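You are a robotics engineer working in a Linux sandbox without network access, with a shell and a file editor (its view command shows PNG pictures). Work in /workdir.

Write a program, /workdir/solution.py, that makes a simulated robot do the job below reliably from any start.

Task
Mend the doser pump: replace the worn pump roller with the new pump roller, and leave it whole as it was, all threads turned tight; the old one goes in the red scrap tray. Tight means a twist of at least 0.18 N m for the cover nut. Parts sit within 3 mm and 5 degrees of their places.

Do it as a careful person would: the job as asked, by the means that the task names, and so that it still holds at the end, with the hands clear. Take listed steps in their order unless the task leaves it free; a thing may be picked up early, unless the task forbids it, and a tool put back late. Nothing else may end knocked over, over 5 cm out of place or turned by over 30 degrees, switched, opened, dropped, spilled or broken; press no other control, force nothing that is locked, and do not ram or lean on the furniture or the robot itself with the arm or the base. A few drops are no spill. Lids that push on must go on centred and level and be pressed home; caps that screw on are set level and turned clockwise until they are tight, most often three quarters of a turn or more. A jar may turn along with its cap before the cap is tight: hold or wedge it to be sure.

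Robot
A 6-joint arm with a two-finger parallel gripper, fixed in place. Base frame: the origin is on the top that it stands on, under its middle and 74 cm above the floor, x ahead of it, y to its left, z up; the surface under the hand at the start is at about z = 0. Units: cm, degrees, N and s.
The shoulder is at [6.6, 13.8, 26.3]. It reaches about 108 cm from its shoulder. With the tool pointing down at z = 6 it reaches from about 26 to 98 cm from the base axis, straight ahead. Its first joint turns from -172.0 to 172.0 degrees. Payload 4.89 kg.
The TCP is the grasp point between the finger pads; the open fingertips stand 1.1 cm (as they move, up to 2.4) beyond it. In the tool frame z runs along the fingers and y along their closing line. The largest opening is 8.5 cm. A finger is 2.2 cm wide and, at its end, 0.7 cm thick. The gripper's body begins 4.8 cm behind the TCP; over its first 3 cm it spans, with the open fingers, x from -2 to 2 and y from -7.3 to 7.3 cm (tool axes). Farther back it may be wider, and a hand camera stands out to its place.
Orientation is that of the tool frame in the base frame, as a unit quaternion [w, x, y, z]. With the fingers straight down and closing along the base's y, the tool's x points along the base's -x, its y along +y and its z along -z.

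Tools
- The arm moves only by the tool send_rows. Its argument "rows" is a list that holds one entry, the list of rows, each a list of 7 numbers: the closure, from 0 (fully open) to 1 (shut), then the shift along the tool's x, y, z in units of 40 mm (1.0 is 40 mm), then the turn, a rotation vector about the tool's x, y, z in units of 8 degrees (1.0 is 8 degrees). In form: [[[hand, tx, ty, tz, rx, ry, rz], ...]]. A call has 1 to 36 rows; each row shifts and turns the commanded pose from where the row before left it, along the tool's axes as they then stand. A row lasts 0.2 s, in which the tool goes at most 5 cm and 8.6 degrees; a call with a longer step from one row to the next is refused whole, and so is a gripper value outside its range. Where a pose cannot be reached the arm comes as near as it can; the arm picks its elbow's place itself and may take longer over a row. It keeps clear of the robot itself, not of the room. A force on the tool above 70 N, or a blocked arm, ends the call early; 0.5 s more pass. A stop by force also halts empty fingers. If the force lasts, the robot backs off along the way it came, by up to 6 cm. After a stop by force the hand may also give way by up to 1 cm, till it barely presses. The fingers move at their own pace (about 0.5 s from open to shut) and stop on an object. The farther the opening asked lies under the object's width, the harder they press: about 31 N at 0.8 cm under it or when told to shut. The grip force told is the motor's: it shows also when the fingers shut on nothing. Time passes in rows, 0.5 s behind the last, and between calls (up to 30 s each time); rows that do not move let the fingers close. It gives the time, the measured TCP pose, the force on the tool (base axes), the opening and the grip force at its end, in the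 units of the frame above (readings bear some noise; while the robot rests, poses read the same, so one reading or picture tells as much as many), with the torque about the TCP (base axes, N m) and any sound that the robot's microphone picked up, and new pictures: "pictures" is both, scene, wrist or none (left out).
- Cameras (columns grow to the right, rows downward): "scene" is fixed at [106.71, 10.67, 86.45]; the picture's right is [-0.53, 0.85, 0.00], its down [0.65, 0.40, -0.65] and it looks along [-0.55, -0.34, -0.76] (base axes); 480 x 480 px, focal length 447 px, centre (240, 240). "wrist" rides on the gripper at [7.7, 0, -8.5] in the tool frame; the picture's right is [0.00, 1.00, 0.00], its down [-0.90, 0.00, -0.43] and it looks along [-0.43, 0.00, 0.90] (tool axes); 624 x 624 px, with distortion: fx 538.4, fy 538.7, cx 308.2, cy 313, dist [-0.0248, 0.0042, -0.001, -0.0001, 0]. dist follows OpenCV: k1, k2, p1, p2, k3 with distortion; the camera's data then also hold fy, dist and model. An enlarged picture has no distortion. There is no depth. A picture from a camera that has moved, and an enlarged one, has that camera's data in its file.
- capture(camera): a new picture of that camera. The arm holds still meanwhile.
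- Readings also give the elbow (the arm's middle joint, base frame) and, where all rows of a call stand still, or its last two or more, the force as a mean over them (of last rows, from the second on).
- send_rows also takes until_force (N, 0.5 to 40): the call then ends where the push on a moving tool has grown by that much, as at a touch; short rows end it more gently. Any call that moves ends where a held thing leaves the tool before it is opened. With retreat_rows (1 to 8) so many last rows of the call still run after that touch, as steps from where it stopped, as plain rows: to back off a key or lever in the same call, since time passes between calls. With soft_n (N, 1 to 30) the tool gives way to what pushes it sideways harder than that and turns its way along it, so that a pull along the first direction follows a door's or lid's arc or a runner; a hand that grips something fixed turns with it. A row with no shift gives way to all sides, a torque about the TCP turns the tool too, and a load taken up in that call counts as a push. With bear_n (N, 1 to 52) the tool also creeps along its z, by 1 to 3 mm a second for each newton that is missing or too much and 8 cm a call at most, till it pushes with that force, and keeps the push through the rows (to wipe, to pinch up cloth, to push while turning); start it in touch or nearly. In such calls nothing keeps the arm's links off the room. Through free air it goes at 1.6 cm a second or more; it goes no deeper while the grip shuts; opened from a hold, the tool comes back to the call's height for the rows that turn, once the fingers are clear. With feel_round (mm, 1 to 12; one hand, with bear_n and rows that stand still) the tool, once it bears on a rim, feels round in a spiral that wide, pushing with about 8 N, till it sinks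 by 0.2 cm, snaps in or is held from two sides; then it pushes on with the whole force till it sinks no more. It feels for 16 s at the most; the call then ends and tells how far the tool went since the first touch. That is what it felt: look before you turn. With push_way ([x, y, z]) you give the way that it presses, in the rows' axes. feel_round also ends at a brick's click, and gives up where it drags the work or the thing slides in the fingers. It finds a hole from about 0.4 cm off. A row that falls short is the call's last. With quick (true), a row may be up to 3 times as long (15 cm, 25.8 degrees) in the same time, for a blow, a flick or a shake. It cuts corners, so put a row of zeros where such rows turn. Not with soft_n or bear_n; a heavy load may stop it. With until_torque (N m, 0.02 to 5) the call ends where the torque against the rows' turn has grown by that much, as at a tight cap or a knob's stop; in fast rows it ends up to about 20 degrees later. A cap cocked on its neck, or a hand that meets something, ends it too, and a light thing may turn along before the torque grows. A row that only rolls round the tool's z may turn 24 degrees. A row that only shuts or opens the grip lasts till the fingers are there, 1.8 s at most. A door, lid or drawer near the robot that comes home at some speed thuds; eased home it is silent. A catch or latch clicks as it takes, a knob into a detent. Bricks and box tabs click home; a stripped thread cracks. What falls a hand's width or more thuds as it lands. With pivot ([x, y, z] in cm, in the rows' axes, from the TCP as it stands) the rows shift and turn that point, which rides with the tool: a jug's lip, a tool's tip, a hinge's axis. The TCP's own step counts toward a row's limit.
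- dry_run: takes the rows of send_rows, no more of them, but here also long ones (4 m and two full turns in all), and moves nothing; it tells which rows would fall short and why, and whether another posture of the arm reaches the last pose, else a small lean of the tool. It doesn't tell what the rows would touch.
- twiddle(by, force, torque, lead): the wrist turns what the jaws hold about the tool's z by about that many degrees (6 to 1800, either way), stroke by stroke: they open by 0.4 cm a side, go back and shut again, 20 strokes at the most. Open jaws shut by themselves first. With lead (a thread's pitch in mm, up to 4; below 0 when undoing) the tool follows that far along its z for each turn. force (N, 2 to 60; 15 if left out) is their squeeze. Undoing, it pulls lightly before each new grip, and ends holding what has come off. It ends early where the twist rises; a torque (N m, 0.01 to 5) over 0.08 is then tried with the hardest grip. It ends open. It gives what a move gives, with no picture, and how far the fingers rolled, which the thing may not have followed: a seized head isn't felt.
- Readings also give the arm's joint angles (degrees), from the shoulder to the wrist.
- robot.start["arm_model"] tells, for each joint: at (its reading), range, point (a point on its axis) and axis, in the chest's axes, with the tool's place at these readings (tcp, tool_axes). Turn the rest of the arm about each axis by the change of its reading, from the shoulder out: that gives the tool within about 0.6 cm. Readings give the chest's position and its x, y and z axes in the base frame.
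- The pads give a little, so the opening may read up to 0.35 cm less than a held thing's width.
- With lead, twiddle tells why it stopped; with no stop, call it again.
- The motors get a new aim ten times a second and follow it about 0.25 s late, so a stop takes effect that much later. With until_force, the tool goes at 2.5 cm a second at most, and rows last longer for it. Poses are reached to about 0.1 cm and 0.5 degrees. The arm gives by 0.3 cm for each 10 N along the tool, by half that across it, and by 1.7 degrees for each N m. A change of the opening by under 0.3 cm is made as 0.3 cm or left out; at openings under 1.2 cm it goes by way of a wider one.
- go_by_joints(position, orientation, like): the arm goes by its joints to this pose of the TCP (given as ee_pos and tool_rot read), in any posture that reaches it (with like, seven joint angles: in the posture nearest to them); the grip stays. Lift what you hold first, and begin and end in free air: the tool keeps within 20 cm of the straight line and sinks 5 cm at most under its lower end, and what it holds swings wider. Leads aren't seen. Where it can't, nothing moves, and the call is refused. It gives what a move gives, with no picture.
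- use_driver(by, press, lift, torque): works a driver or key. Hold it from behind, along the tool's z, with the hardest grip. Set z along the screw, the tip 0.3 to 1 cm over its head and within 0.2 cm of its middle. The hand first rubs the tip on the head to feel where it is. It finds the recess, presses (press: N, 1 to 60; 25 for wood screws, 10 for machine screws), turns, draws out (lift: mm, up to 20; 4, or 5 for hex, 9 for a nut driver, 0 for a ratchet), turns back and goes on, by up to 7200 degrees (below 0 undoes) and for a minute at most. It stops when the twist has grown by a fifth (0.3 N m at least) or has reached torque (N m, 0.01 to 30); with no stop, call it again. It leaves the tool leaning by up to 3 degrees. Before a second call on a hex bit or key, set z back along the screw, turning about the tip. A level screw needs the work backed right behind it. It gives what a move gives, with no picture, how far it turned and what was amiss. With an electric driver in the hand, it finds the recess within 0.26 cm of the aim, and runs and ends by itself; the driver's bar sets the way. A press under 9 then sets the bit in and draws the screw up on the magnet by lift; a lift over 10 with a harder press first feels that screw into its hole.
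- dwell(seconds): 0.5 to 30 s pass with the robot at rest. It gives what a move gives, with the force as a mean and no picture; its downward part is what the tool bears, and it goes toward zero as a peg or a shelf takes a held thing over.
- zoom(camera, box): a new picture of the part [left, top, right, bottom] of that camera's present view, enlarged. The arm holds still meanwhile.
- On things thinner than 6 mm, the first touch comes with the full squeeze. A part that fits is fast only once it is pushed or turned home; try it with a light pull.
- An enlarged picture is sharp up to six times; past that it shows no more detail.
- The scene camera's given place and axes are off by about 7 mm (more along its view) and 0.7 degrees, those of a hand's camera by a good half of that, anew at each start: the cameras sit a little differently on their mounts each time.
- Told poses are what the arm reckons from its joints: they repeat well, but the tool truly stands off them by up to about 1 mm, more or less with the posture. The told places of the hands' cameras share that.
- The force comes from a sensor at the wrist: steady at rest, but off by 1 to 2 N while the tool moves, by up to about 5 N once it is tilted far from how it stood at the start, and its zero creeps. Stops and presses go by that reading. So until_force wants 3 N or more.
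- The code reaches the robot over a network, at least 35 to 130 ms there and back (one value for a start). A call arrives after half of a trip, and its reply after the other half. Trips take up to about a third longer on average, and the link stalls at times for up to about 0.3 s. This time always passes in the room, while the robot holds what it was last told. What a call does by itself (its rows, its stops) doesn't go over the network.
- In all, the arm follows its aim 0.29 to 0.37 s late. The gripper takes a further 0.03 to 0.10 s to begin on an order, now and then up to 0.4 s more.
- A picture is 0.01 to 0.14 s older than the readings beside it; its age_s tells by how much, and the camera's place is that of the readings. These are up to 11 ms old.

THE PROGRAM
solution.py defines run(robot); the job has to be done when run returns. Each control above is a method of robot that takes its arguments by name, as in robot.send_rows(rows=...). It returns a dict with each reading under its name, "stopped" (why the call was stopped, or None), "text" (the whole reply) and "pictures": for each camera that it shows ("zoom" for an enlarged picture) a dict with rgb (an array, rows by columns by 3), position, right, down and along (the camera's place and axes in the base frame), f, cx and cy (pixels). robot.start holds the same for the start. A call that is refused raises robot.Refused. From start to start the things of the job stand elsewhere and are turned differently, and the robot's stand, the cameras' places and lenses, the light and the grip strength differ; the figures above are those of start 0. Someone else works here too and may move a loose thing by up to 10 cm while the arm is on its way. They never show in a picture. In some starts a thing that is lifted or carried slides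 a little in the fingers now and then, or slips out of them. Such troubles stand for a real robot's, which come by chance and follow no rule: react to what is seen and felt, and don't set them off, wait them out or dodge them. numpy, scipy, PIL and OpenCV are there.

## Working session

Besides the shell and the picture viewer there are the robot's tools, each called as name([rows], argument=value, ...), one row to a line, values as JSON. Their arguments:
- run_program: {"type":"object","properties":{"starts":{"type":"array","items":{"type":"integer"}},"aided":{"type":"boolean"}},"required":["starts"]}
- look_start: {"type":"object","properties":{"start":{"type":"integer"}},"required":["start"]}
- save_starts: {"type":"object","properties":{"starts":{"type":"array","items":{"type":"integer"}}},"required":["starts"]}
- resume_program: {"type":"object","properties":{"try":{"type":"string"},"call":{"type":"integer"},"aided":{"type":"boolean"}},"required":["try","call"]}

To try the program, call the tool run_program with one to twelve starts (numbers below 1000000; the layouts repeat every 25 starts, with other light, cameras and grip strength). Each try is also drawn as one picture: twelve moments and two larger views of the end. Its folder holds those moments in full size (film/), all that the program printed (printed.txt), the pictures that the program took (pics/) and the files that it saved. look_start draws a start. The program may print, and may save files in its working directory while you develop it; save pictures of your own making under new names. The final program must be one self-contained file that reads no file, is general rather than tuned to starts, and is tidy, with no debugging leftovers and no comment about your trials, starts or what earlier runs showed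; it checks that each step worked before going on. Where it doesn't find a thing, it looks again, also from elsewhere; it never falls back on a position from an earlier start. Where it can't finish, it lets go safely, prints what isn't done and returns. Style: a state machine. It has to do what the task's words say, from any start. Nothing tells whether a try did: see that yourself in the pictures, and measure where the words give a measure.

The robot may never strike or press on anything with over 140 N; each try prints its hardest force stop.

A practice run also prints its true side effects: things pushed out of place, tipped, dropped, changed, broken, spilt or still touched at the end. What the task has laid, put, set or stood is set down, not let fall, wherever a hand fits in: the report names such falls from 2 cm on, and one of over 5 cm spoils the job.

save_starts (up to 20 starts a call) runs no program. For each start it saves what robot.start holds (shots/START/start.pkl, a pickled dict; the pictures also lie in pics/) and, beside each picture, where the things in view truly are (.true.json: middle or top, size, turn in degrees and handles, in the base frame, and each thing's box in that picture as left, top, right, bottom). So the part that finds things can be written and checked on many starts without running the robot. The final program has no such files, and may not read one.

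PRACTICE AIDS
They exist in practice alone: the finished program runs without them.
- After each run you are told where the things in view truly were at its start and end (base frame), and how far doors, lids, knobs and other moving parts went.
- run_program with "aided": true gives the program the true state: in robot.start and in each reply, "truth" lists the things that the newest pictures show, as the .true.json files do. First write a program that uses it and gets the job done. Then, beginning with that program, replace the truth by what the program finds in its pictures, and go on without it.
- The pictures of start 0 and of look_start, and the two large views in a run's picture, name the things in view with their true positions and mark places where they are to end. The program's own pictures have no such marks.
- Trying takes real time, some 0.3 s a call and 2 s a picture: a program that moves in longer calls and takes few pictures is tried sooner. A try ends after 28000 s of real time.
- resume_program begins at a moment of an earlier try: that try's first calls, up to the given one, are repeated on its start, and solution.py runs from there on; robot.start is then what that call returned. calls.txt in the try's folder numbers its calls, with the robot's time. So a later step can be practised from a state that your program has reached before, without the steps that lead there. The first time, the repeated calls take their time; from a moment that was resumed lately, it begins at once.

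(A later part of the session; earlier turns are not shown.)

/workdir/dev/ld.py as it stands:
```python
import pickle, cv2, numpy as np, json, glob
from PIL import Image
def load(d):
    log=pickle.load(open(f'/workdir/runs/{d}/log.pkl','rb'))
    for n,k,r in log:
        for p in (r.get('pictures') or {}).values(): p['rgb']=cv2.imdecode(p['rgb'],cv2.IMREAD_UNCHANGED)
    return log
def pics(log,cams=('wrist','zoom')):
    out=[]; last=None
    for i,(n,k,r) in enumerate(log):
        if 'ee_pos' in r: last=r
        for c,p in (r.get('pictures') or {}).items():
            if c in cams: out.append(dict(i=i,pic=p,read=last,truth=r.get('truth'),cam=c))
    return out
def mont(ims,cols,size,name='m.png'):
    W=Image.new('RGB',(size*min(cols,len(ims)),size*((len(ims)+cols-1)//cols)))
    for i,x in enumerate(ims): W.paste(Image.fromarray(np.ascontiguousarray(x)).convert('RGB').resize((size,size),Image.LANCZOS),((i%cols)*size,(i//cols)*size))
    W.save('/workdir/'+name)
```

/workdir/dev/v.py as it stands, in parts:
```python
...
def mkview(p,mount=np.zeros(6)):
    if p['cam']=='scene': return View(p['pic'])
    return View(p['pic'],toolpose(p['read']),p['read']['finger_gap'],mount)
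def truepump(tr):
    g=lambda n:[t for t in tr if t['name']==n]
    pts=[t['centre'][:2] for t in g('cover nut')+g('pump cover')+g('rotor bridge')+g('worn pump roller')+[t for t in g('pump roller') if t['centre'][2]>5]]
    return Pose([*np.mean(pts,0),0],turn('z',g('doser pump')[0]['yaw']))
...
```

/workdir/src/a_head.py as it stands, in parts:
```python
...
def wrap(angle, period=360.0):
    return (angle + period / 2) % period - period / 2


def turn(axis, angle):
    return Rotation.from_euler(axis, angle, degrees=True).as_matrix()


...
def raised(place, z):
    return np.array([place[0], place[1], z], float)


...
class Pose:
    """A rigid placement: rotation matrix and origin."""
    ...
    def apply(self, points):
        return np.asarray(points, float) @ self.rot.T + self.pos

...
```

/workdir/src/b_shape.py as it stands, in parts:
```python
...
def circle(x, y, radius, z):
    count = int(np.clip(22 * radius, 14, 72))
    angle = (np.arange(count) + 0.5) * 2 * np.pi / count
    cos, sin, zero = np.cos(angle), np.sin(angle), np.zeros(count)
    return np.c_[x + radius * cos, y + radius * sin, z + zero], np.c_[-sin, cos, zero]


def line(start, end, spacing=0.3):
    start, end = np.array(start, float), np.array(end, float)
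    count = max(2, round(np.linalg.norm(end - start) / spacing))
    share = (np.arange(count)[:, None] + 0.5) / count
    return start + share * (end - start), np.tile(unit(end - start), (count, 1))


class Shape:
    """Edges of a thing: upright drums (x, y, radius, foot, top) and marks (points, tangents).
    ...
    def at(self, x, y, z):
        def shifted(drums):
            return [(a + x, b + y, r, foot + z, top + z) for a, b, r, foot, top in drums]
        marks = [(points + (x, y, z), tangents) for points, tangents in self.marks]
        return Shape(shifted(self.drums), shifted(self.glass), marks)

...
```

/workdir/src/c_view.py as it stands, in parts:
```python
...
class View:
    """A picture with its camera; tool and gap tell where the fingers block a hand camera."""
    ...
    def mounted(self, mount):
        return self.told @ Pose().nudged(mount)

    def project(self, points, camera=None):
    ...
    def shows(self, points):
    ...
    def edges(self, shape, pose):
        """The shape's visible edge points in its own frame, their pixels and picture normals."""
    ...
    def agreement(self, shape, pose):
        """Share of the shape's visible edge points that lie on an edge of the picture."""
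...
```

View /workdir/m.png

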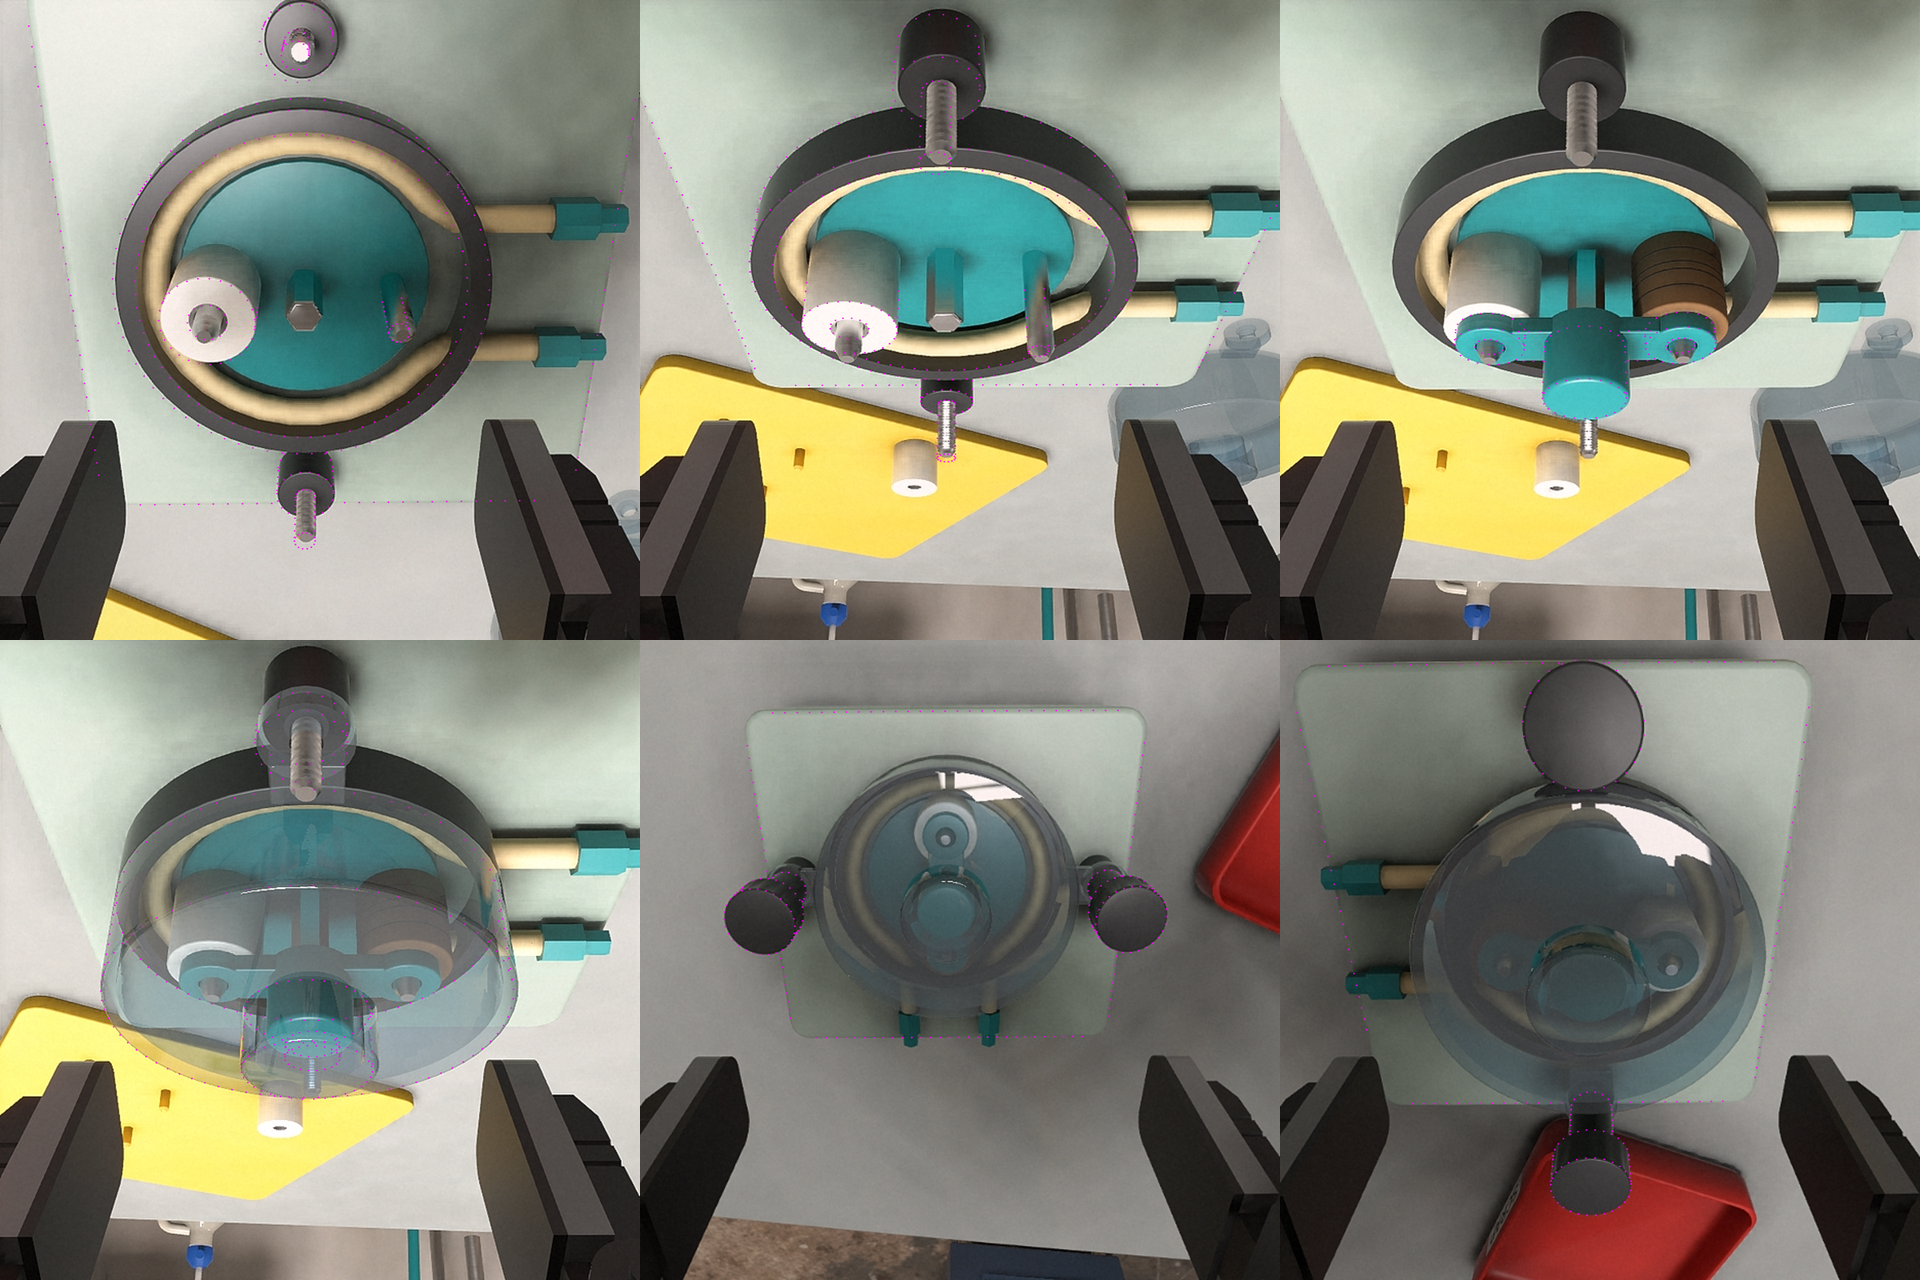

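```bash
cd /workdir; cat >> src/b_shape.py <<'E'
# The pump's frame lies on the table under the rotor, x towards a stud, the hoses at -y.
STUD_X, PIN_Y = 6.8, 2.5
BODY_TOP, RING_TOP, STUD_TOP, PIN_TOP, PUMP_TOP = 5.8, 7.2, 9.2, 9.5, 11.6
BOARD_TOP, TRAY_FLOOR, TRAY_RIM = 0.8, 0.4, 3.0
PITCH = 0.125

HOUSING = Shape(
    drums=[(x, 0, 0.9, BODY_TOP, RING_TOP) for x in (STUD_X, -STUD_X)] + [(0, 0, 5.2, BODY_TOP, RING_TOP)],
    marks=[circle(0, 0, 4.6, RING_TOP)]
    + [line((-7.4, y, 5.65), (7.4, y, 5.65), 0.7) for y in (-8.94, 6.94)]
    + [line((x, -8, 5.65), (x, 6, 5.65), 0.7) for x in (-8.34, 8.34)])
NUT = Shape(drums=[(0, 0, 0.78, 0, 2.6), (0, 0, 1.295, 2.6, 3.83)])
COVER = Shape(glass=[(0, 0, 5.18, 0, 2.77), (0, 0, 1.67, 2.8, 4.35)] + [(x, 0, 1.0, 0, 0.5) for x in (STUD_X, -STUD_X)])
BRIDGE = Shape(
    drums=[(0, 0, 1.08, 0.5, 2.05)] + [(0, y, 0.9, 0, 0.5) for y in (PIN_Y, -PIN_Y)],
    marks=[circle(0, y, 0.42, z) for y in (PIN_Y, -PIN_Y) for z in (0, 0.5)]
    + [line((x, y, 0.5), (x, 1.8 * y, 0.5)) for x in (0.6, -0.6) for y in (1, -1)])
ROLLER = Shape(drums=[(0, 0, 1.25, 0, 2.39)], marks=[circle(0, 0, 0.42, z) for z in (0, 2.39)])


E
cat > src/d_find.py <<'E'
# ---------------------------------------------------------------- finding things

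def balanced(rgb):
    """Colours relative to the grey of the table, which fills most of a picture."""
    pixels = rgb.reshape(-1, 3)[::7] + 1
    share = pixels / pixels.sum(1, keepdims=True)
    grey = (np.abs(share - 1 / 3).max(1) < 0.045) & (pixels.mean(1) > 0.6 * np.median(pixels))
    return (rgb + 1) / np.median(pixels[grey] if grey.sum() > 50 else pixels, axis=0)


def tint(colours, name):
    """How well balanced colours suit a colour name, from 0 to 1."""
    total = colours.sum(-1) + 0.1
    red, green, blue = np.moveaxis(colours, -1, 0) / total
    value = {
        "green": lambda: np.minimum(green - red, 2 * (green - blue) + 0.02) / 0.04,
        "teal": lambda: (np.minimum(green, blue) - red - 0.05) / 0.12,
        "glass": lambda: (blue - red) / 0.04,
        "brown": lambda: np.minimum(red - green, 2 * (green - blue)) / 0.1,
        "red": lambda: (red - green - 2 * np.abs(green - blue) - 0.1) / 0.15,
        "yellow": lambda: (green - blue - 0.12) / 0.1,
        "black": lambda: 1 - colours.max(-1),
        "white": lambda: colours.min(-1) / 2,
    }[name]()
    return np.clip(value, 0, 1).astype(np.float32)


def blobs(view, colour, size, scale, count, allowed=lambda ray: True):
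    """Rays to the patches of this colour and size (cm) that stand out most."""
    layer = tint(balanced(view.rgb), colour)
    sigma = 0.3 * size * scale
    relief = cv2.GaussianBlur(layer, (0, 0), sigma) - cv2.GaussianBlur(layer, (0, 0), 2.5 * sigma)
    peaks = (relief == ndimage.maximum_filter(relief, int(2 * sigma) + 1)) & (relief > 0.004)
    rows, columns = np.nonzero(peaks)
    rays = []
    for k in np.argsort(-relief[rows, columns]):
        ray = view.camera.rot @ np.r_[((columns[k], rows[k]) - view.centre) / view.focal, 1]
        if ray[2] < -0.2 and allowed(ray):
            rays.append(ray)
            if len(rays) == count:
                break
    return rays


def ray_point(view, ray, z):
    return view.camera.pos + ray * (z - view.camera.pos[2]) / ray[2]


def scan(shape, view, poses, span, step):
    """Slide each pose over a level square, span to each side; the best (score, pose) of each."""
    line_up = np.arange(-span, span + 1e-6, step)
    shifts = np.array([(x, y, 0) for x in line_up for y in line_up])
    blur = float(np.clip(round(0.6 * step * view.scale(poses[0].pos)), 1, 6))
    best = []
    for pose in poses:
        points, _, normals = view.edges(shape, pose)
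        if len(points) >= 12:
            keep = np.linspace(0, len(points) - 1, min(len(points), 110)).astype(int)
            pixels = view.project(pose.apply(points[keep]) + shifts[:, None])
            strength = np.maximum(view.strength(pixels, normals[keep], blur), 0)
            scores = np.mean(strength / (strength + 4), axis=1)
            best.append((scores.max(), Pose(pose.pos + shifts[scores.argmax()], pose.rot)))
    return sorted(best, key=lambda entry: -entry[0])


def support(shape, pose, views):
    """Mean agreement of the pictures that have the place in view."""
    scores = [view.agreement(shape, pose) for view in views if view.shows(pose.pos[None])[0]]
    return float(np.mean(scores)) if scores else 0.0


def search_pump(shape, view):
    """The pump's pose anywhere in a picture, with its agreement."""
    scale = view.scale(ray_point(view, view.camera.axis, BODY_TOP))
    best = 0.0, None
    for ray in blobs(view, "green", 14, scale, 3):
        middle = raised(ray_point(view, ray, BODY_TOP), 0)
        poses = [Pose(middle, turn("z", yaw)) for yaw in range(0, 360, 6)]
        for _, pose in scan(shape, view, poses, 4.8, 0.4)[:4]:
            pose = fit(shape, pose, [view], (1, 1, 0.5, 0, 0, 5), reach=0.6)
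            best = max(best, (view.agreement(shape, pose), pose), key=lambda entry: entry[0])
        if best[0] > 0.6:
            break
    return best


E
cat > dev/t3.py <<'E'
exec(open('/workdir/dev/v.py').read())
import time
WHOLE=HOUSING+NUT.at(6.8,0,7.7)+NUT.at(-6.8,0,7.7)+COVER.at(0,0,7.2)
out={}
for s in range(12):
    log=load(f'009_start{s}'); P=pics(log); tp=truepump(log[0][2]['truth']); V=[mkview(p) for p in P[1:11]]
    t=time.time()
    sc,pose=search_pump(WHOLE,View(log[0][2]['pictures']['scene'])); a=f'scene {sc:.2f} {pose.pos-tp.pos} {wrap(pose.yaw-tp.yaw):.0f} {time.time()-t:.1f}s'
    t=time.time()
    sc,pose=search_pump(WHOLE,V[0]); a+=f' wrist {sc:.2f} {pose.pos-tp.pos} {wrap(pose.yaw-tp.yaw):.0f} {time.time()-t:.1f}s'
    pose=Pose(raised(pose.pos,0),pose.rot)
    pose,m=fit(WHOLE,pose,V[:4],[1,1,0,0,0,3],reach=0.8,mount=np.zeros(6))
    pose,m=fit(WHOLE,pose,V,[1,1,0,0,0,3],reach=0.4,mount=m) if [setattr(v,'camera',v.mounted(m)) for v in V] else 0
    print(s,a,'\n   ',pose.pos-tp.pos,round(wrap(pose.yaw-tp.yaw),2),m[:3],np.degrees(m[3:]),np.round([v.agreement(WHOLE,pose) for v in V],1))
    out[s]=(pose.pos,pose.rot,m)
pickle.dump(out,open('/workdir/dev/cal.pkl','wb'))
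E
python3 dev/t3.py
```

```text
0 scene 0.58 [-0.611 -0.172 -0.203] -0 3.3s wrist 0.38 [  6.951 -24.086  -0.003] 141 3.7s 
    [  7.057 -24.13   -0.   ] 141.1 [-0.298 -0.734 -0.147] [-0.787  0.348  0.221] [0.4 0.2 0.2 0.  0.  0.  0.1 0.  0.  0.2]
1 scene 0.44 [1.7   0.956 0.125] 176 3.1s wrist 0.56 [-0.079  0.705  0.137] 2 3.5s 
    [ 0.003  0.2   -0.   ] 0.14 [-0.035  0.092 -0.099] [0.207 0.387 0.167] [0.6 0.4 0.4 0.4 0.3 0.2 0.2 0.4 0.3 0.2]
2 scene 0.51 [-0.62  -0.745 -0.145] -179 3.2s wrist 0.41 [ 0.584  0.785 -0.929] -101 4.0s 
    [ 0.409  0.621 -0.   ] -102.43 [ 0.002  0.351 -0.944] [ 0.063 -0.041 -0.099] [0.4 0.4 0.2 0.3 0.2 0.2 0.3 0.2 0.1 0.2]
3 scene 0.37 [12.383 13.857 -0.059] -17 3.4s wrist 0.73 [ 2.954 29.597 -0.026] -152 1.3s 
    [ 2.8   29.731  0.   ] -151.35 [-0.125 -0.006  0.036] [0.058 0.253 0.149] [0.6 0.  0.1 0.1 0.2 0.  0.  0.  0.  0. ]
4 scene 0.55 [ 0.926 -0.999 -0.276] 180 3.1s wrist 0.61 [-0.305 -0.785 -0.556] -0 2.7s 
    [ 0.029 -0.499 -0.   ] -0.13 [ 0.167 -0.025 -0.652] [ 0.098 -0.4   -0.192] [0.6 0.2 0.3 0.3 0.3 0.2 0.2 0.7 0.7 0.2]
5 scene 0.66 [-0.823 -0.371 -0.394] 0 1.2s wrist 0.45 [0.731 0.256 0.007] 3 3.8s 
    [ 0.131 -0.018  0.   ] 0.33 [-0.085  0.1    0.221] [-0.145 -0.042  0.139] [0.6 0.6 0.7 0.6 0.6 0.7 0.7 0.6 0.6 0.6]
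6 scene 0.37 [13.929 15.32   0.045] 41 3.4s wrist 0.58 [ 6.397 29.479  0.052] 24 3.7s 
    [ 6.498 29.524 -0.   ] 22.98 [ 0.206 -0.28  -0.274] [-0.278  0.17   0.004] [0.6 0.  0.2 0.2 0.1 0.  0.  0.  0.  0. ]
7 scene 0.41 [ 20.264 -46.429  -0.001] -119 3.3s wrist 0.35 [ 10.869 -25.148  -0.034] 170 3.6s 
    [ 10.941 -25.153   0.   ] 172.69 [-0.385 -0.123 -0.089] [-0.044  0.341  0.288] [0.3 0.2 0.2 0.  0.  0.  0.1 0.  0.  0. ]
8 scene 0.37 [14.761 16.161 -0.061] 142 3.1s wrist 0.44 [ 0.014  0.112 -1.132] -175 3.5s 
    [-0.025  0.037 -0.   ] -180.0 [-0.199  0.069 -0.397] [ 0.004 -0.124 -0.017] [0.5 0.6 0.6 0.6 0.6 0.6 0.6 0.6 0.6 0.6]
9 scene 0.40 [13.175 28.694 -0.04 ] -24 3.2s wrist 0.30 [ 0.075 -1.604 -0.606] 82 3.8s 
    [ 0.082 -1.13  -0.   ] 87.92 [ 0.178  0.393 -1.56 ] [ 0.138 -0.07  -0.031] [0.4 0.2 0.3 0.3 0.2 0.2 0.2 0.3 0.2 0.1]
10 scene 0.47 [ 1.105 -0.929 -0.072] 1 3.2s wrist 0.38 [ 0.339 -0.785 -0.761] -7 3.9s 
    [ 0.169 -0.352 -0.   ] -1.68 [-0.246  0.542 -1.107] [0.556 0.038 0.104] [0.5 0.5 0.3 0.4 0.2 0.3 0.3 0.2 0.2 0.3]
11 scene 0.35 [  5.427 -10.124   0.045] -79 3.5s wrist 0.38 [ 7.581 17.495  0.113] 107 3.9s 
    [ 7.295 17.     0.   ] 108.34 [-0.022 -0.504  0.928] [-0.543  0.271  0.19 ] [0.3 0.1 0.2 0.2 0.1 0.2 0.1 0.1 0.  0. ]
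```

```bash
cd /workdir; ls; ls src dev runs; cat src/a_head.py src/b_shape.py
```

```text
dev
m.png
m1.png
pics
runs
shots
solution.py
src
start0
dev:
base.py
cal.pkl
collect.py
ld.py
mont.py
rec.py
t1.py
t2.py
t3.py
v.py

runs:
002_start0
003_start0
004_start0
005_start0
006_start0
007_start0
008_start0
009_start0
009_start1
009_start10
009_start11
009_start2
009_start3
009_start4
009_start5
009_start6
009_start7
009_start8
009_start9

src:
a_head.py
b_shape.py
c_view.py
d_find.py
"""Mend the doser pump: swap its worn roller for the new one and close it up again.

Parts are found by fitting the edges of simple solid models to the hand camera's pictures.
Units are cm, degrees, N and N m; places are in the base frame unless a name says otherwise.
"""
import math

import cv2
import numpy as np
from scipy import ndimage
from scipy.spatial.transform import Rotation

UP = np.array([0.0, 0.0, 1.0])


class Trouble(Exception):
    """A step cannot be done."""


# ---------------------------------------------------------------- geometry

def unit(vector):
    return vector / np.maximum(np.linalg.norm(vector, axis=-1, keepdims=True), 1e-9)


def wrap(angle, period=360.0):
    return (angle + period / 2) % period - period / 2


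def turn(axis, angle):
    return Rotation.from_euler(axis, angle, degrees=True).as_matrix()


def bearing(vector):
    return math.degrees(math.atan2(vector[1], vector[0]))


def heading(angle):
    return np.array([math.cos(math.radians(angle)), math.sin(math.radians(angle)), 0.0])


def raised(place, z):
    return np.array([place[0], place[1], z], float)


def apart(one, other):
    """Level distance between two places."""
    return math.hypot(one[0] - other[0], one[1] - other[1])


class Pose:
    """A rigid placement: rotation matrix and origin."""

    def __init__(self, pos=(0, 0, 0), rot=np.eye(3)):
        self.pos = np.array(pos, float)
        self.rot = np.array(rot, float)

    def __matmul__(self, other):
        return Pose(self.apply(other.pos), self.rot @ other.rot)

    def apply(self, points):
        return np.asarray(points, float) @ self.rot.T + self.pos

    def inverse(self):
        return Pose(-self.rot.T @ self.pos, self.rot.T)

    def nudged(self, step):
        """Shifted by step[:3] and turned about its origin by step[3:] (radians, outer axes)."""
        return Pose(self.pos + step[:3], cv2.Rodrigues(np.array(step[3:], float))[0] @ self.rot)

    @property
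    def axis(self):
        return self.rot[:, 2]

    @property
    def yaw(self):
        return bearing(self.rot[:, 0])

    @property
    def tilt(self):
        return math.degrees(math.acos(np.clip(self.rot[2, 2], -1, 1)))


# ---------------------------------------------------------------- models

def circle(x, y, radius, z):
    count = int(np.clip(22 * radius, 14, 72))
    angle = (np.arange(count) + 0.5) * 2 * np.pi / count
    cos, sin, zero = np.cos(angle), np.sin(angle), np.zeros(count)
    return np.c_[x + radius * cos, y + radius * sin, z + zero], np.c_[-sin, cos, zero]


def line(start, end, spacing=0.3):
    start, end = np.array(start, float), np.array(end, float)
    count = max(2, round(np.linalg.norm(end - start) / spacing))
    share = (np.arange(count)[:, None] + 0.5) / count
    return start + share * (end - start), np.tile(unit(end - start), (count, 1))


class Shape:
    """Edges of a thing: upright drums (x, y, radius, foot, top) and marks (points, tangents).

    Drums hide what lies behind them, glass drums do not."""

    def __init__(self, drums=(), glass=(), marks=()):
        self.drums, self.glass, self.marks = list(drums), list(glass), list(marks)

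    def __add__(self, other):
        return Shape(self.drums + other.drums, self.glass + other.glass, self.marks + other.marks)

    def at(self, x, y, z):
        def shifted(drums):
            return [(a + x, b + y, r, foot + z, top + z) for a, b, r, foot, top in drums]
        marks = [(points + (x, y, z), tangents) for points, tangents in self.marks]
        return Shape(shifted(self.drums), shifted(self.glass), marks)

    def outline(self, eye):
        """Points and tangents of the edges seen from eye, all in the shape's frame."""
        edges = list(self.marks)
        for x, y, radius, foot, top in self.drums + self.glass:
            edges += [circle(x, y, radius, foot), circle(x, y, radius, top)]
            distance = apart(eye, (x, y))
            if distance > 1.5 * radius:
                spread = math.degrees(math.acos(radius / distance))
                for side in (-spread, spread):
                    at = (x, y, 0) + radius * heading(bearing(eye[:2] - (x, y)) + side)
                    edges.append(line(raised(at, foot), raised(at, top)))
        points, tangents = (np.vstack(column) for column in zip(*edges))
        seen = ~self.hides(points, eye)
        return points[seen], tangents[seen]

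    def hides(self, points, eye):
        way = eye - points
        way[np.abs(way) < 1e-9] = 1e-9
        hidden = np.zeros(len(points), bool)
        for x, y, radius, foot, top in self.drums:
            off = points[:, :2] - (x, y)
            a, b = (way[:, :2] ** 2).sum(1), (off * way[:, :2]).sum(1)
            root = np.sqrt(np.maximum(b * b - a * ((off ** 2).sum(1) - (radius - 0.02) ** 2), 0))
            ends = np.sort((np.array([[foot + 0.02], [top - 0.02]]) - points[:, 2]) / way[:, 2], axis=0)
            enter = np.maximum(np.maximum((-b - root) / a, ends[0]), 0)
            hidden |= np.minimum((-b + root) / a, ends[1]) > enter
        return hidden


# The pump's frame lies on the table under the rotor, x towards a stud, the hoses at -y.
STUD_X, PIN_Y = 6.8, 2.5
BODY_TOP, RING_TOP, STUD_TOP, PIN_TOP, PUMP_TOP = 5.8, 7.2, 9.2, 9.5, 11.6
BOARD_TOP, TRAY_FLOOR, TRAY_RIM = 0.8, 0.4, 3.0
PITCH = 0.125

HOUSING = Shape(
    drums=[(x, 0, 0.9, BODY_TOP, RING_TOP) for x in (STUD_X, -STUD_X)] + [(0, 0, 5.2, BODY_TOP, RING_TOP)],
    marks=[circle(0, 0, 4.6, RING_TOP)]
    + [line((-7.4, y, 5.65), (7.4, y, 5.65), 0.7) for y in (-8.94, 6.94)]
    + [line((x, -8, 5.65), (x, 6, 5.65), 0.7) for x in (-8.34, 8.34)])
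NUT = Shape(drums=[(0, 0, 0.78, 0, 2.6), (0, 0, 1.295, 2.6, 3.83)])
COVER = Shape(glass=[(0, 0, 5.18, 0, 2.77), (0, 0, 1.67, 2.8, 4.35)] + [(x, 0, 1.0, 0, 0.5) for x in (STUD_X, -STUD_X)])
BRIDGE = Shape(
    drums=[(0, 0, 1.08, 0.5, 2.05)] + [(0, y, 0.9, 0, 0.5) for y in (PIN_Y, -PIN_Y)],
    marks=[circle(0, y, 0.42, z) for y in (PIN_Y, -PIN_Y) for z in (0, 0.5)]
    + [line((x, y, 0.5), (x, 1.8 * y, 0.5)) for x in (0.6, -0.6) for y in (1, -1)])
ROLLER = Shape(drums=[(0, 0, 1.25, 0, 2.39)], marks=[circle(0, 0, 0.42, z) for z in (0, 2.39)])
```

```bash
cd /workdir; cat src/c_view.py src/d_find.py
```

```text
# ---------------------------------------------------------------- pictures

def tip_length(gap):
    """How far the fingertips stand beyond the TCP at this opening."""
    return float(np.interp(gap, [0, 2.5, 4, 5.5, 7, 8.5], [2.4, 2.36, 2.22, 1.98, 1.62, 1.1]))


def sample(image, pixels):
    flat = pixels.reshape(-1, 2).astype(np.float32)
    padded = np.pad(flat, ((0, -len(flat) % 1024), (0, 0))).reshape(-1, 1024, 2)
    values = cv2.remap(image, padded, None, cv2.INTER_LINEAR, borderMode=cv2.BORDER_REPLICATE)
    return values.reshape(-1, *image.shape[2:])[:len(flat)].reshape(*pixels.shape[:-1], *image.shape[2:])


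class View:
    """A picture with its camera; tool and gap tell where the fingers block a hand camera."""

    def __init__(self, picture, tool=None, gap=None, mount=np.zeros(6)):
        self.rgb = np.asarray(picture["rgb"], np.float32)
        self.focal = np.array([picture["f"], picture.get("fy", picture["f"])])
        self.centre = np.array([picture["cx"], picture["cy"]]) - 0.5
        self.dist = np.array(picture.get("dist", np.zeros(5)), float)
        axes = np.column_stack([picture["right"], picture["down"], picture["along"]])
        self.told = Pose(picture["position"], Rotation.from_matrix(axes).as_matrix())
        self.tool, self.gap = tool, gap
        self.camera = self.mounted(mount)
        self.slopes = {}

    def mounted(self, mount):
        return self.told @ Pose().nudged(mount)

    def project(self, points, camera=None):
        camera = camera or self.camera
        local = (points - camera.pos) @ camera.rot
        depth = np.maximum(local[..., 2], 0.1)
        x, y = np.clip(local[..., 0] / depth, -1.5, 1.5), np.clip(local[..., 1] / depth, -1.5, 1.5)
        k1, k2, p1, p2, k3 = self.dist
        r2 = x * x + y * y
        gain = 1 + r2 * (k1 + r2 * (k2 + r2 * k3))
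        bent = np.stack([x * gain + 2 * p1 * x * y + p2 * (r2 + 2 * x * x),
                         y * gain + p1 * (r2 + 2 * y * y) + 2 * p2 * x * y], -1)
        return bent * self.focal + self.centre

    def scale(self, place):
        """Pixels per cm at a place."""
        return self.focal[0] / np.linalg.norm(place - self.camera.pos)

    def shows(self, points):
        pixels = self.project(points)
        shown = ((pixels > 3) & (pixels < np.array(self.rgb.shape[1::-1]) - 4)).all(-1)
        if self.tool is None:
            return shown
        to_tool = self.tool.inverse()
        eye = to_tool.apply(self.camera.pos)
        way = to_tool.apply(points) - eye
        way[np.abs(way) < 1e-9] = 1e-9
        half, tip = self.gap / 2, tip_length(self.gap)
        for side in (1, -1):
            for corners in ([(-1.3, half - 0.08, -6), (1.3, half + 1.0, tip + 0.15)],
                            [(-1.3, half + 0.5, -6), (1.3, half + 1.8, tip - 1.2)],
                            [(-2.2, half - 0.3, -6), (2.2, half + 4.0, tip - 3.6)]):
                low, high = ((np.array(corner) * (1, side, 1) - eye) / way for corner in corners)
                enter, leave = np.minimum(low, high).max(-1), np.maximum(low, high).min(-1)
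                shown &= ~((enter < leave) & (enter < 1))
        return shown

    def slope(self, blur):
        """Colour gradients across and down at this blur, and the level of their grain."""
        if blur not in self.slopes:
            smooth = cv2.GaussianBlur(self.rgb, (0, 0), blur)
            across, down = (cv2.Scharr(smooth, cv2.CV_32F, *way, scale=blur / 32) for way in ((1, 0), (0, 1)))
            grain = np.percentile(np.sqrt((across ** 2 + down ** 2).sum(-1)), 35)
            self.slopes[blur] = across, down, max(float(grain), 0.25)
        return self.slopes[blur]

    def strength(self, pixels, normals, blur):
        """Gradient along the normals less that across them, in units of the grain."""
        across, down, grain = self.slope(blur)
        gx, gy = sample(across, pixels), sample(down, pixels)
        nx, ny = normals[..., :1], normals[..., 1:]
        along = np.linalg.norm(gx * nx + gy * ny, axis=-1)
        return (along - np.linalg.norm(gy * nx - gx * ny, axis=-1)) / grain

    def edges(self, shape, pose):
        """The shape's visible edge points in its own frame, their pixels and picture normals."""
        points, tangents = shape.outline(pose.inverse().apply(self.camera.pos))
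        shown = self.shows(pose.apply(points))
        points, tangents = points[shown], tangents[shown]
        pixels = self.project(pose.apply(points))
        run = unit(self.project(pose.apply(points + 0.01 * tangents)) - pixels)
        return points, pixels, run[:, ::-1] * (1, -1)

    def match(self, shape, pose, reach):
        """For each edge point, the picture's best edge within reach pixels along its normal."""
        points, pixels, normals = self.edges(shape, pose)
        if len(points) == 0:
            return points, pixels, normals, np.zeros(0)
        steps = np.arange(-reach - 1, reach + 1.1, 0.5)
        probes = pixels[:, None] + steps[:, None] * normals[:, None]
        side = 1.5 * normals[:, None, ::-1] * (1, -1)
        profile = sum(self.strength(probes + k * side, normals[:, None], 1.0) for k in (-1, 0, 1)) / 3
        before, middle, after = profile[:, :-2], profile[:, 1:-1], profile[:, 2:]
        peaks = np.where((middle >= before) & (middle > after), np.maximum(middle, 0), 0)
        best = np.argmax(np.sqrt(peaks) * np.exp(-(steps[1:-1] / reach) ** 2), axis=1)
        index = np.arange(len(points)), best
        bend = np.minimum(before[index] - 2 * middle[index] + after[index], -1e-6)
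        offset = steps[1:-1][best] + np.clip(0.25 * (before[index] - after[index]) / bend, -0.5, 0.5)
        return points, pixels + offset[:, None] * normals, normals, np.clip((peaks[index] - 1.2) / 3, 0, 1)

    def agreement(self, shape, pose):
        """Share of the shape's visible edge points that lie on an edge of the picture."""
        slack = max(1.3, 0.05 * self.scale(pose.pos))
        points, found, normals, weights = self.match(shape, pose, math.ceil(slack) + 1)
        if len(points) < 12:
            return 0.0
        miss = np.linalg.norm(found - self.project(pose.apply(points)), axis=1)
        return float(np.mean(np.minimum(2 * weights, 1) * (miss < slack)))


def fit(shape, pose, views, slack, reach=0.4, mount=None):
    """Move the pose till the shape's edges lie on the pictures' edges.

    slack holds how far it may shift (cm) and turn (degrees) along and about x, y and z.
    With mount, the hand camera's mounting error is fitted too and returned with the pose."""
    spread = np.r_[slack[:3], np.radians(slack[3:])]
    state = np.zeros(6)
    if mount is not None:
        spread = np.r_[spread, [0.5] * 3, [0.012] * 3]
        state = np.r_[state, mount]
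    spread = np.maximum(spread, 1e-5)
    for share in (1, 1, 0.6, 0.35, 0.2, 0):
        widths = [max(2, round(share * reach * view.scale(pose.pos))) for view in views]
        matches = [view.match(shape, pose.nudged(state[:6]), width) for view, width in zip(views, widths)]
        trust = np.concatenate([match[3] for match in matches])
        softness = np.concatenate([np.full(len(match[3]), 0.3 * width) for match, width in zip(matches, widths)])

        def misses(values):
            placed = pose.nudged(values[:6])
            cameras = [None if mount is None else view.mounted(values[6:]) for view in views]
            return np.concatenate([((view.project(placed.apply(points), camera) - found) * normals).sum(1)
                                   for view, camera, (points, found, normals, _) in zip(views, cameras, matches)])

        miss = misses(state)
        slopes = np.column_stack([(misses(state + step) - miss) / 1e-4 for step in 1e-4 * np.eye(len(state))])
        step = np.zeros(len(state))
        for _ in range(5):
            weighted = slopes.T * trust / (1 + ((miss + slopes @ step) / softness) ** 2) / 4
            step = -np.linalg.solve(weighted @ slopes + np.diag(spread ** -2), weighted @ miss + state / spread ** 2)
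        state = state + step
        if mount is not None:
            for view in views:
                view.camera = view.mounted(state[6:])
    placed = pose.nudged(state[:6])
    return placed if mount is None else (placed, state[6:])


# ---------------------------------------------------------------- finding things

def balanced(rgb):
    """Colours relative to the grey of the table, which fills most of a picture."""
    pixels = rgb.reshape(-1, 3)[::7] + 1
    share = pixels / pixels.sum(1, keepdims=True)
    grey = (np.abs(share - 1 / 3).max(1) < 0.045) & (pixels.mean(1) > 0.6 * np.median(pixels))
    return (rgb + 1) / np.median(pixels[grey] if grey.sum() > 50 else pixels, axis=0)


def tint(colours, name):
    """How well balanced colours suit a colour name, from 0 to 1."""
    total = colours.sum(-1) + 0.1
    red, green, blue = np.moveaxis(colours, -1, 0) / total
    value = {
        "green": lambda: np.minimum(green - red, 2 * (green - blue) + 0.02) / 0.04,
        "teal": lambda: (np.minimum(green, blue) - red - 0.05) / 0.12,
        "glass": lambda: (blue - red) / 0.04,
        "brown": lambda: np.minimum(red - green, 2 * (green - blue)) / 0.1,
        "red": lambda: (red - green - 2 * np.abs(green - blue) - 0.1) / 0.15,
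        "yellow": lambda: (green - blue - 0.12) / 0.1,
        "black": lambda: 1 - colours.max(-1),
        "white": lambda: colours.min(-1) / 2,
    }[name]()
    return np.clip(value, 0, 1).astype(np.float32)


def blobs(view, colour, size, scale, count, allowed=lambda ray: True):
    """Rays to the patches of this colour and size (cm) that stand out most."""
    layer = tint(balanced(view.rgb), colour)
    sigma = 0.3 * size * scale
    relief = cv2.GaussianBlur(layer, (0, 0), sigma) - cv2.GaussianBlur(layer, (0, 0), 2.5 * sigma)
    peaks = (relief == ndimage.maximum_filter(relief, int(2 * sigma) + 1)) & (relief > 0.004)
    rows, columns = np.nonzero(peaks)
    rays = []
    for k in np.argsort(-relief[rows, columns]):
        ray = view.camera.rot @ np.r_[((columns[k], rows[k]) - view.centre) / view.focal, 1]
        if ray[2] < -0.2 and allowed(ray):
            rays.append(ray)
            if len(rays) == count:
                break
    return rays


def ray_point(view, ray, z):
    return view.camera.pos + ray * (z - view.camera.pos[2]) / ray[2]


def scan(shape, view, poses, span, step):
    """Slide each pose over a level square, span to each side; the best (score, pose) of each."""
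    line_up = np.arange(-span, span + 1e-6, step)
    shifts = np.array([(x, y, 0) for x in line_up for y in line_up])
    blur = float(np.clip(round(0.6 * step * view.scale(poses[0].pos)), 1, 6))
    best = []
    for pose in poses:
        points, _, normals = view.edges(shape, pose)
        if len(points) >= 12:
            keep = np.linspace(0, len(points) - 1, min(len(points), 110)).astype(int)
            pixels = view.project(pose.apply(points[keep]) + shifts[:, None])
            strength = np.maximum(view.strength(pixels, normals[keep], blur), 0)
            scores = np.mean(strength / (strength + 4), axis=1)
            best.append((scores.max(), Pose(pose.pos + shifts[scores.argmax()], pose.rot)))
    return sorted(best, key=lambda entry: -entry[0])


def support(shape, pose, views):
    """Mean agreement of the pictures that have the place in view."""
    scores = [view.agreement(shape, pose) for view in views if view.shows(pose.pos[None])[0]]
    return float(np.mean(scores)) if scores else 0.0


def search_pump(shape, view):
    """The pump's pose anywhere in a picture, with its agreement."""
    scale = view.scale(ray_point(view, view.camera.axis, BODY_TOP))
    best = 0.0, None
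    for ray in blobs(view, "green", 14, scale, 3):
        middle = raised(ray_point(view, ray, BODY_TOP), 0)
        poses = [Pose(middle, turn("z", yaw)) for yaw in range(0, 360, 6)]
        for _, pose in scan(shape, view, poses, 4.8, 0.4)[:4]:
            pose = fit(shape, pose, [view], (1, 1, 0.5, 0, 0, 5), reach=0.6)
            best = max(best, (view.agreement(shape, pose), pose), key=lambda entry: entry[0])
        if best[0] > 0.6:
            break
    return best
```

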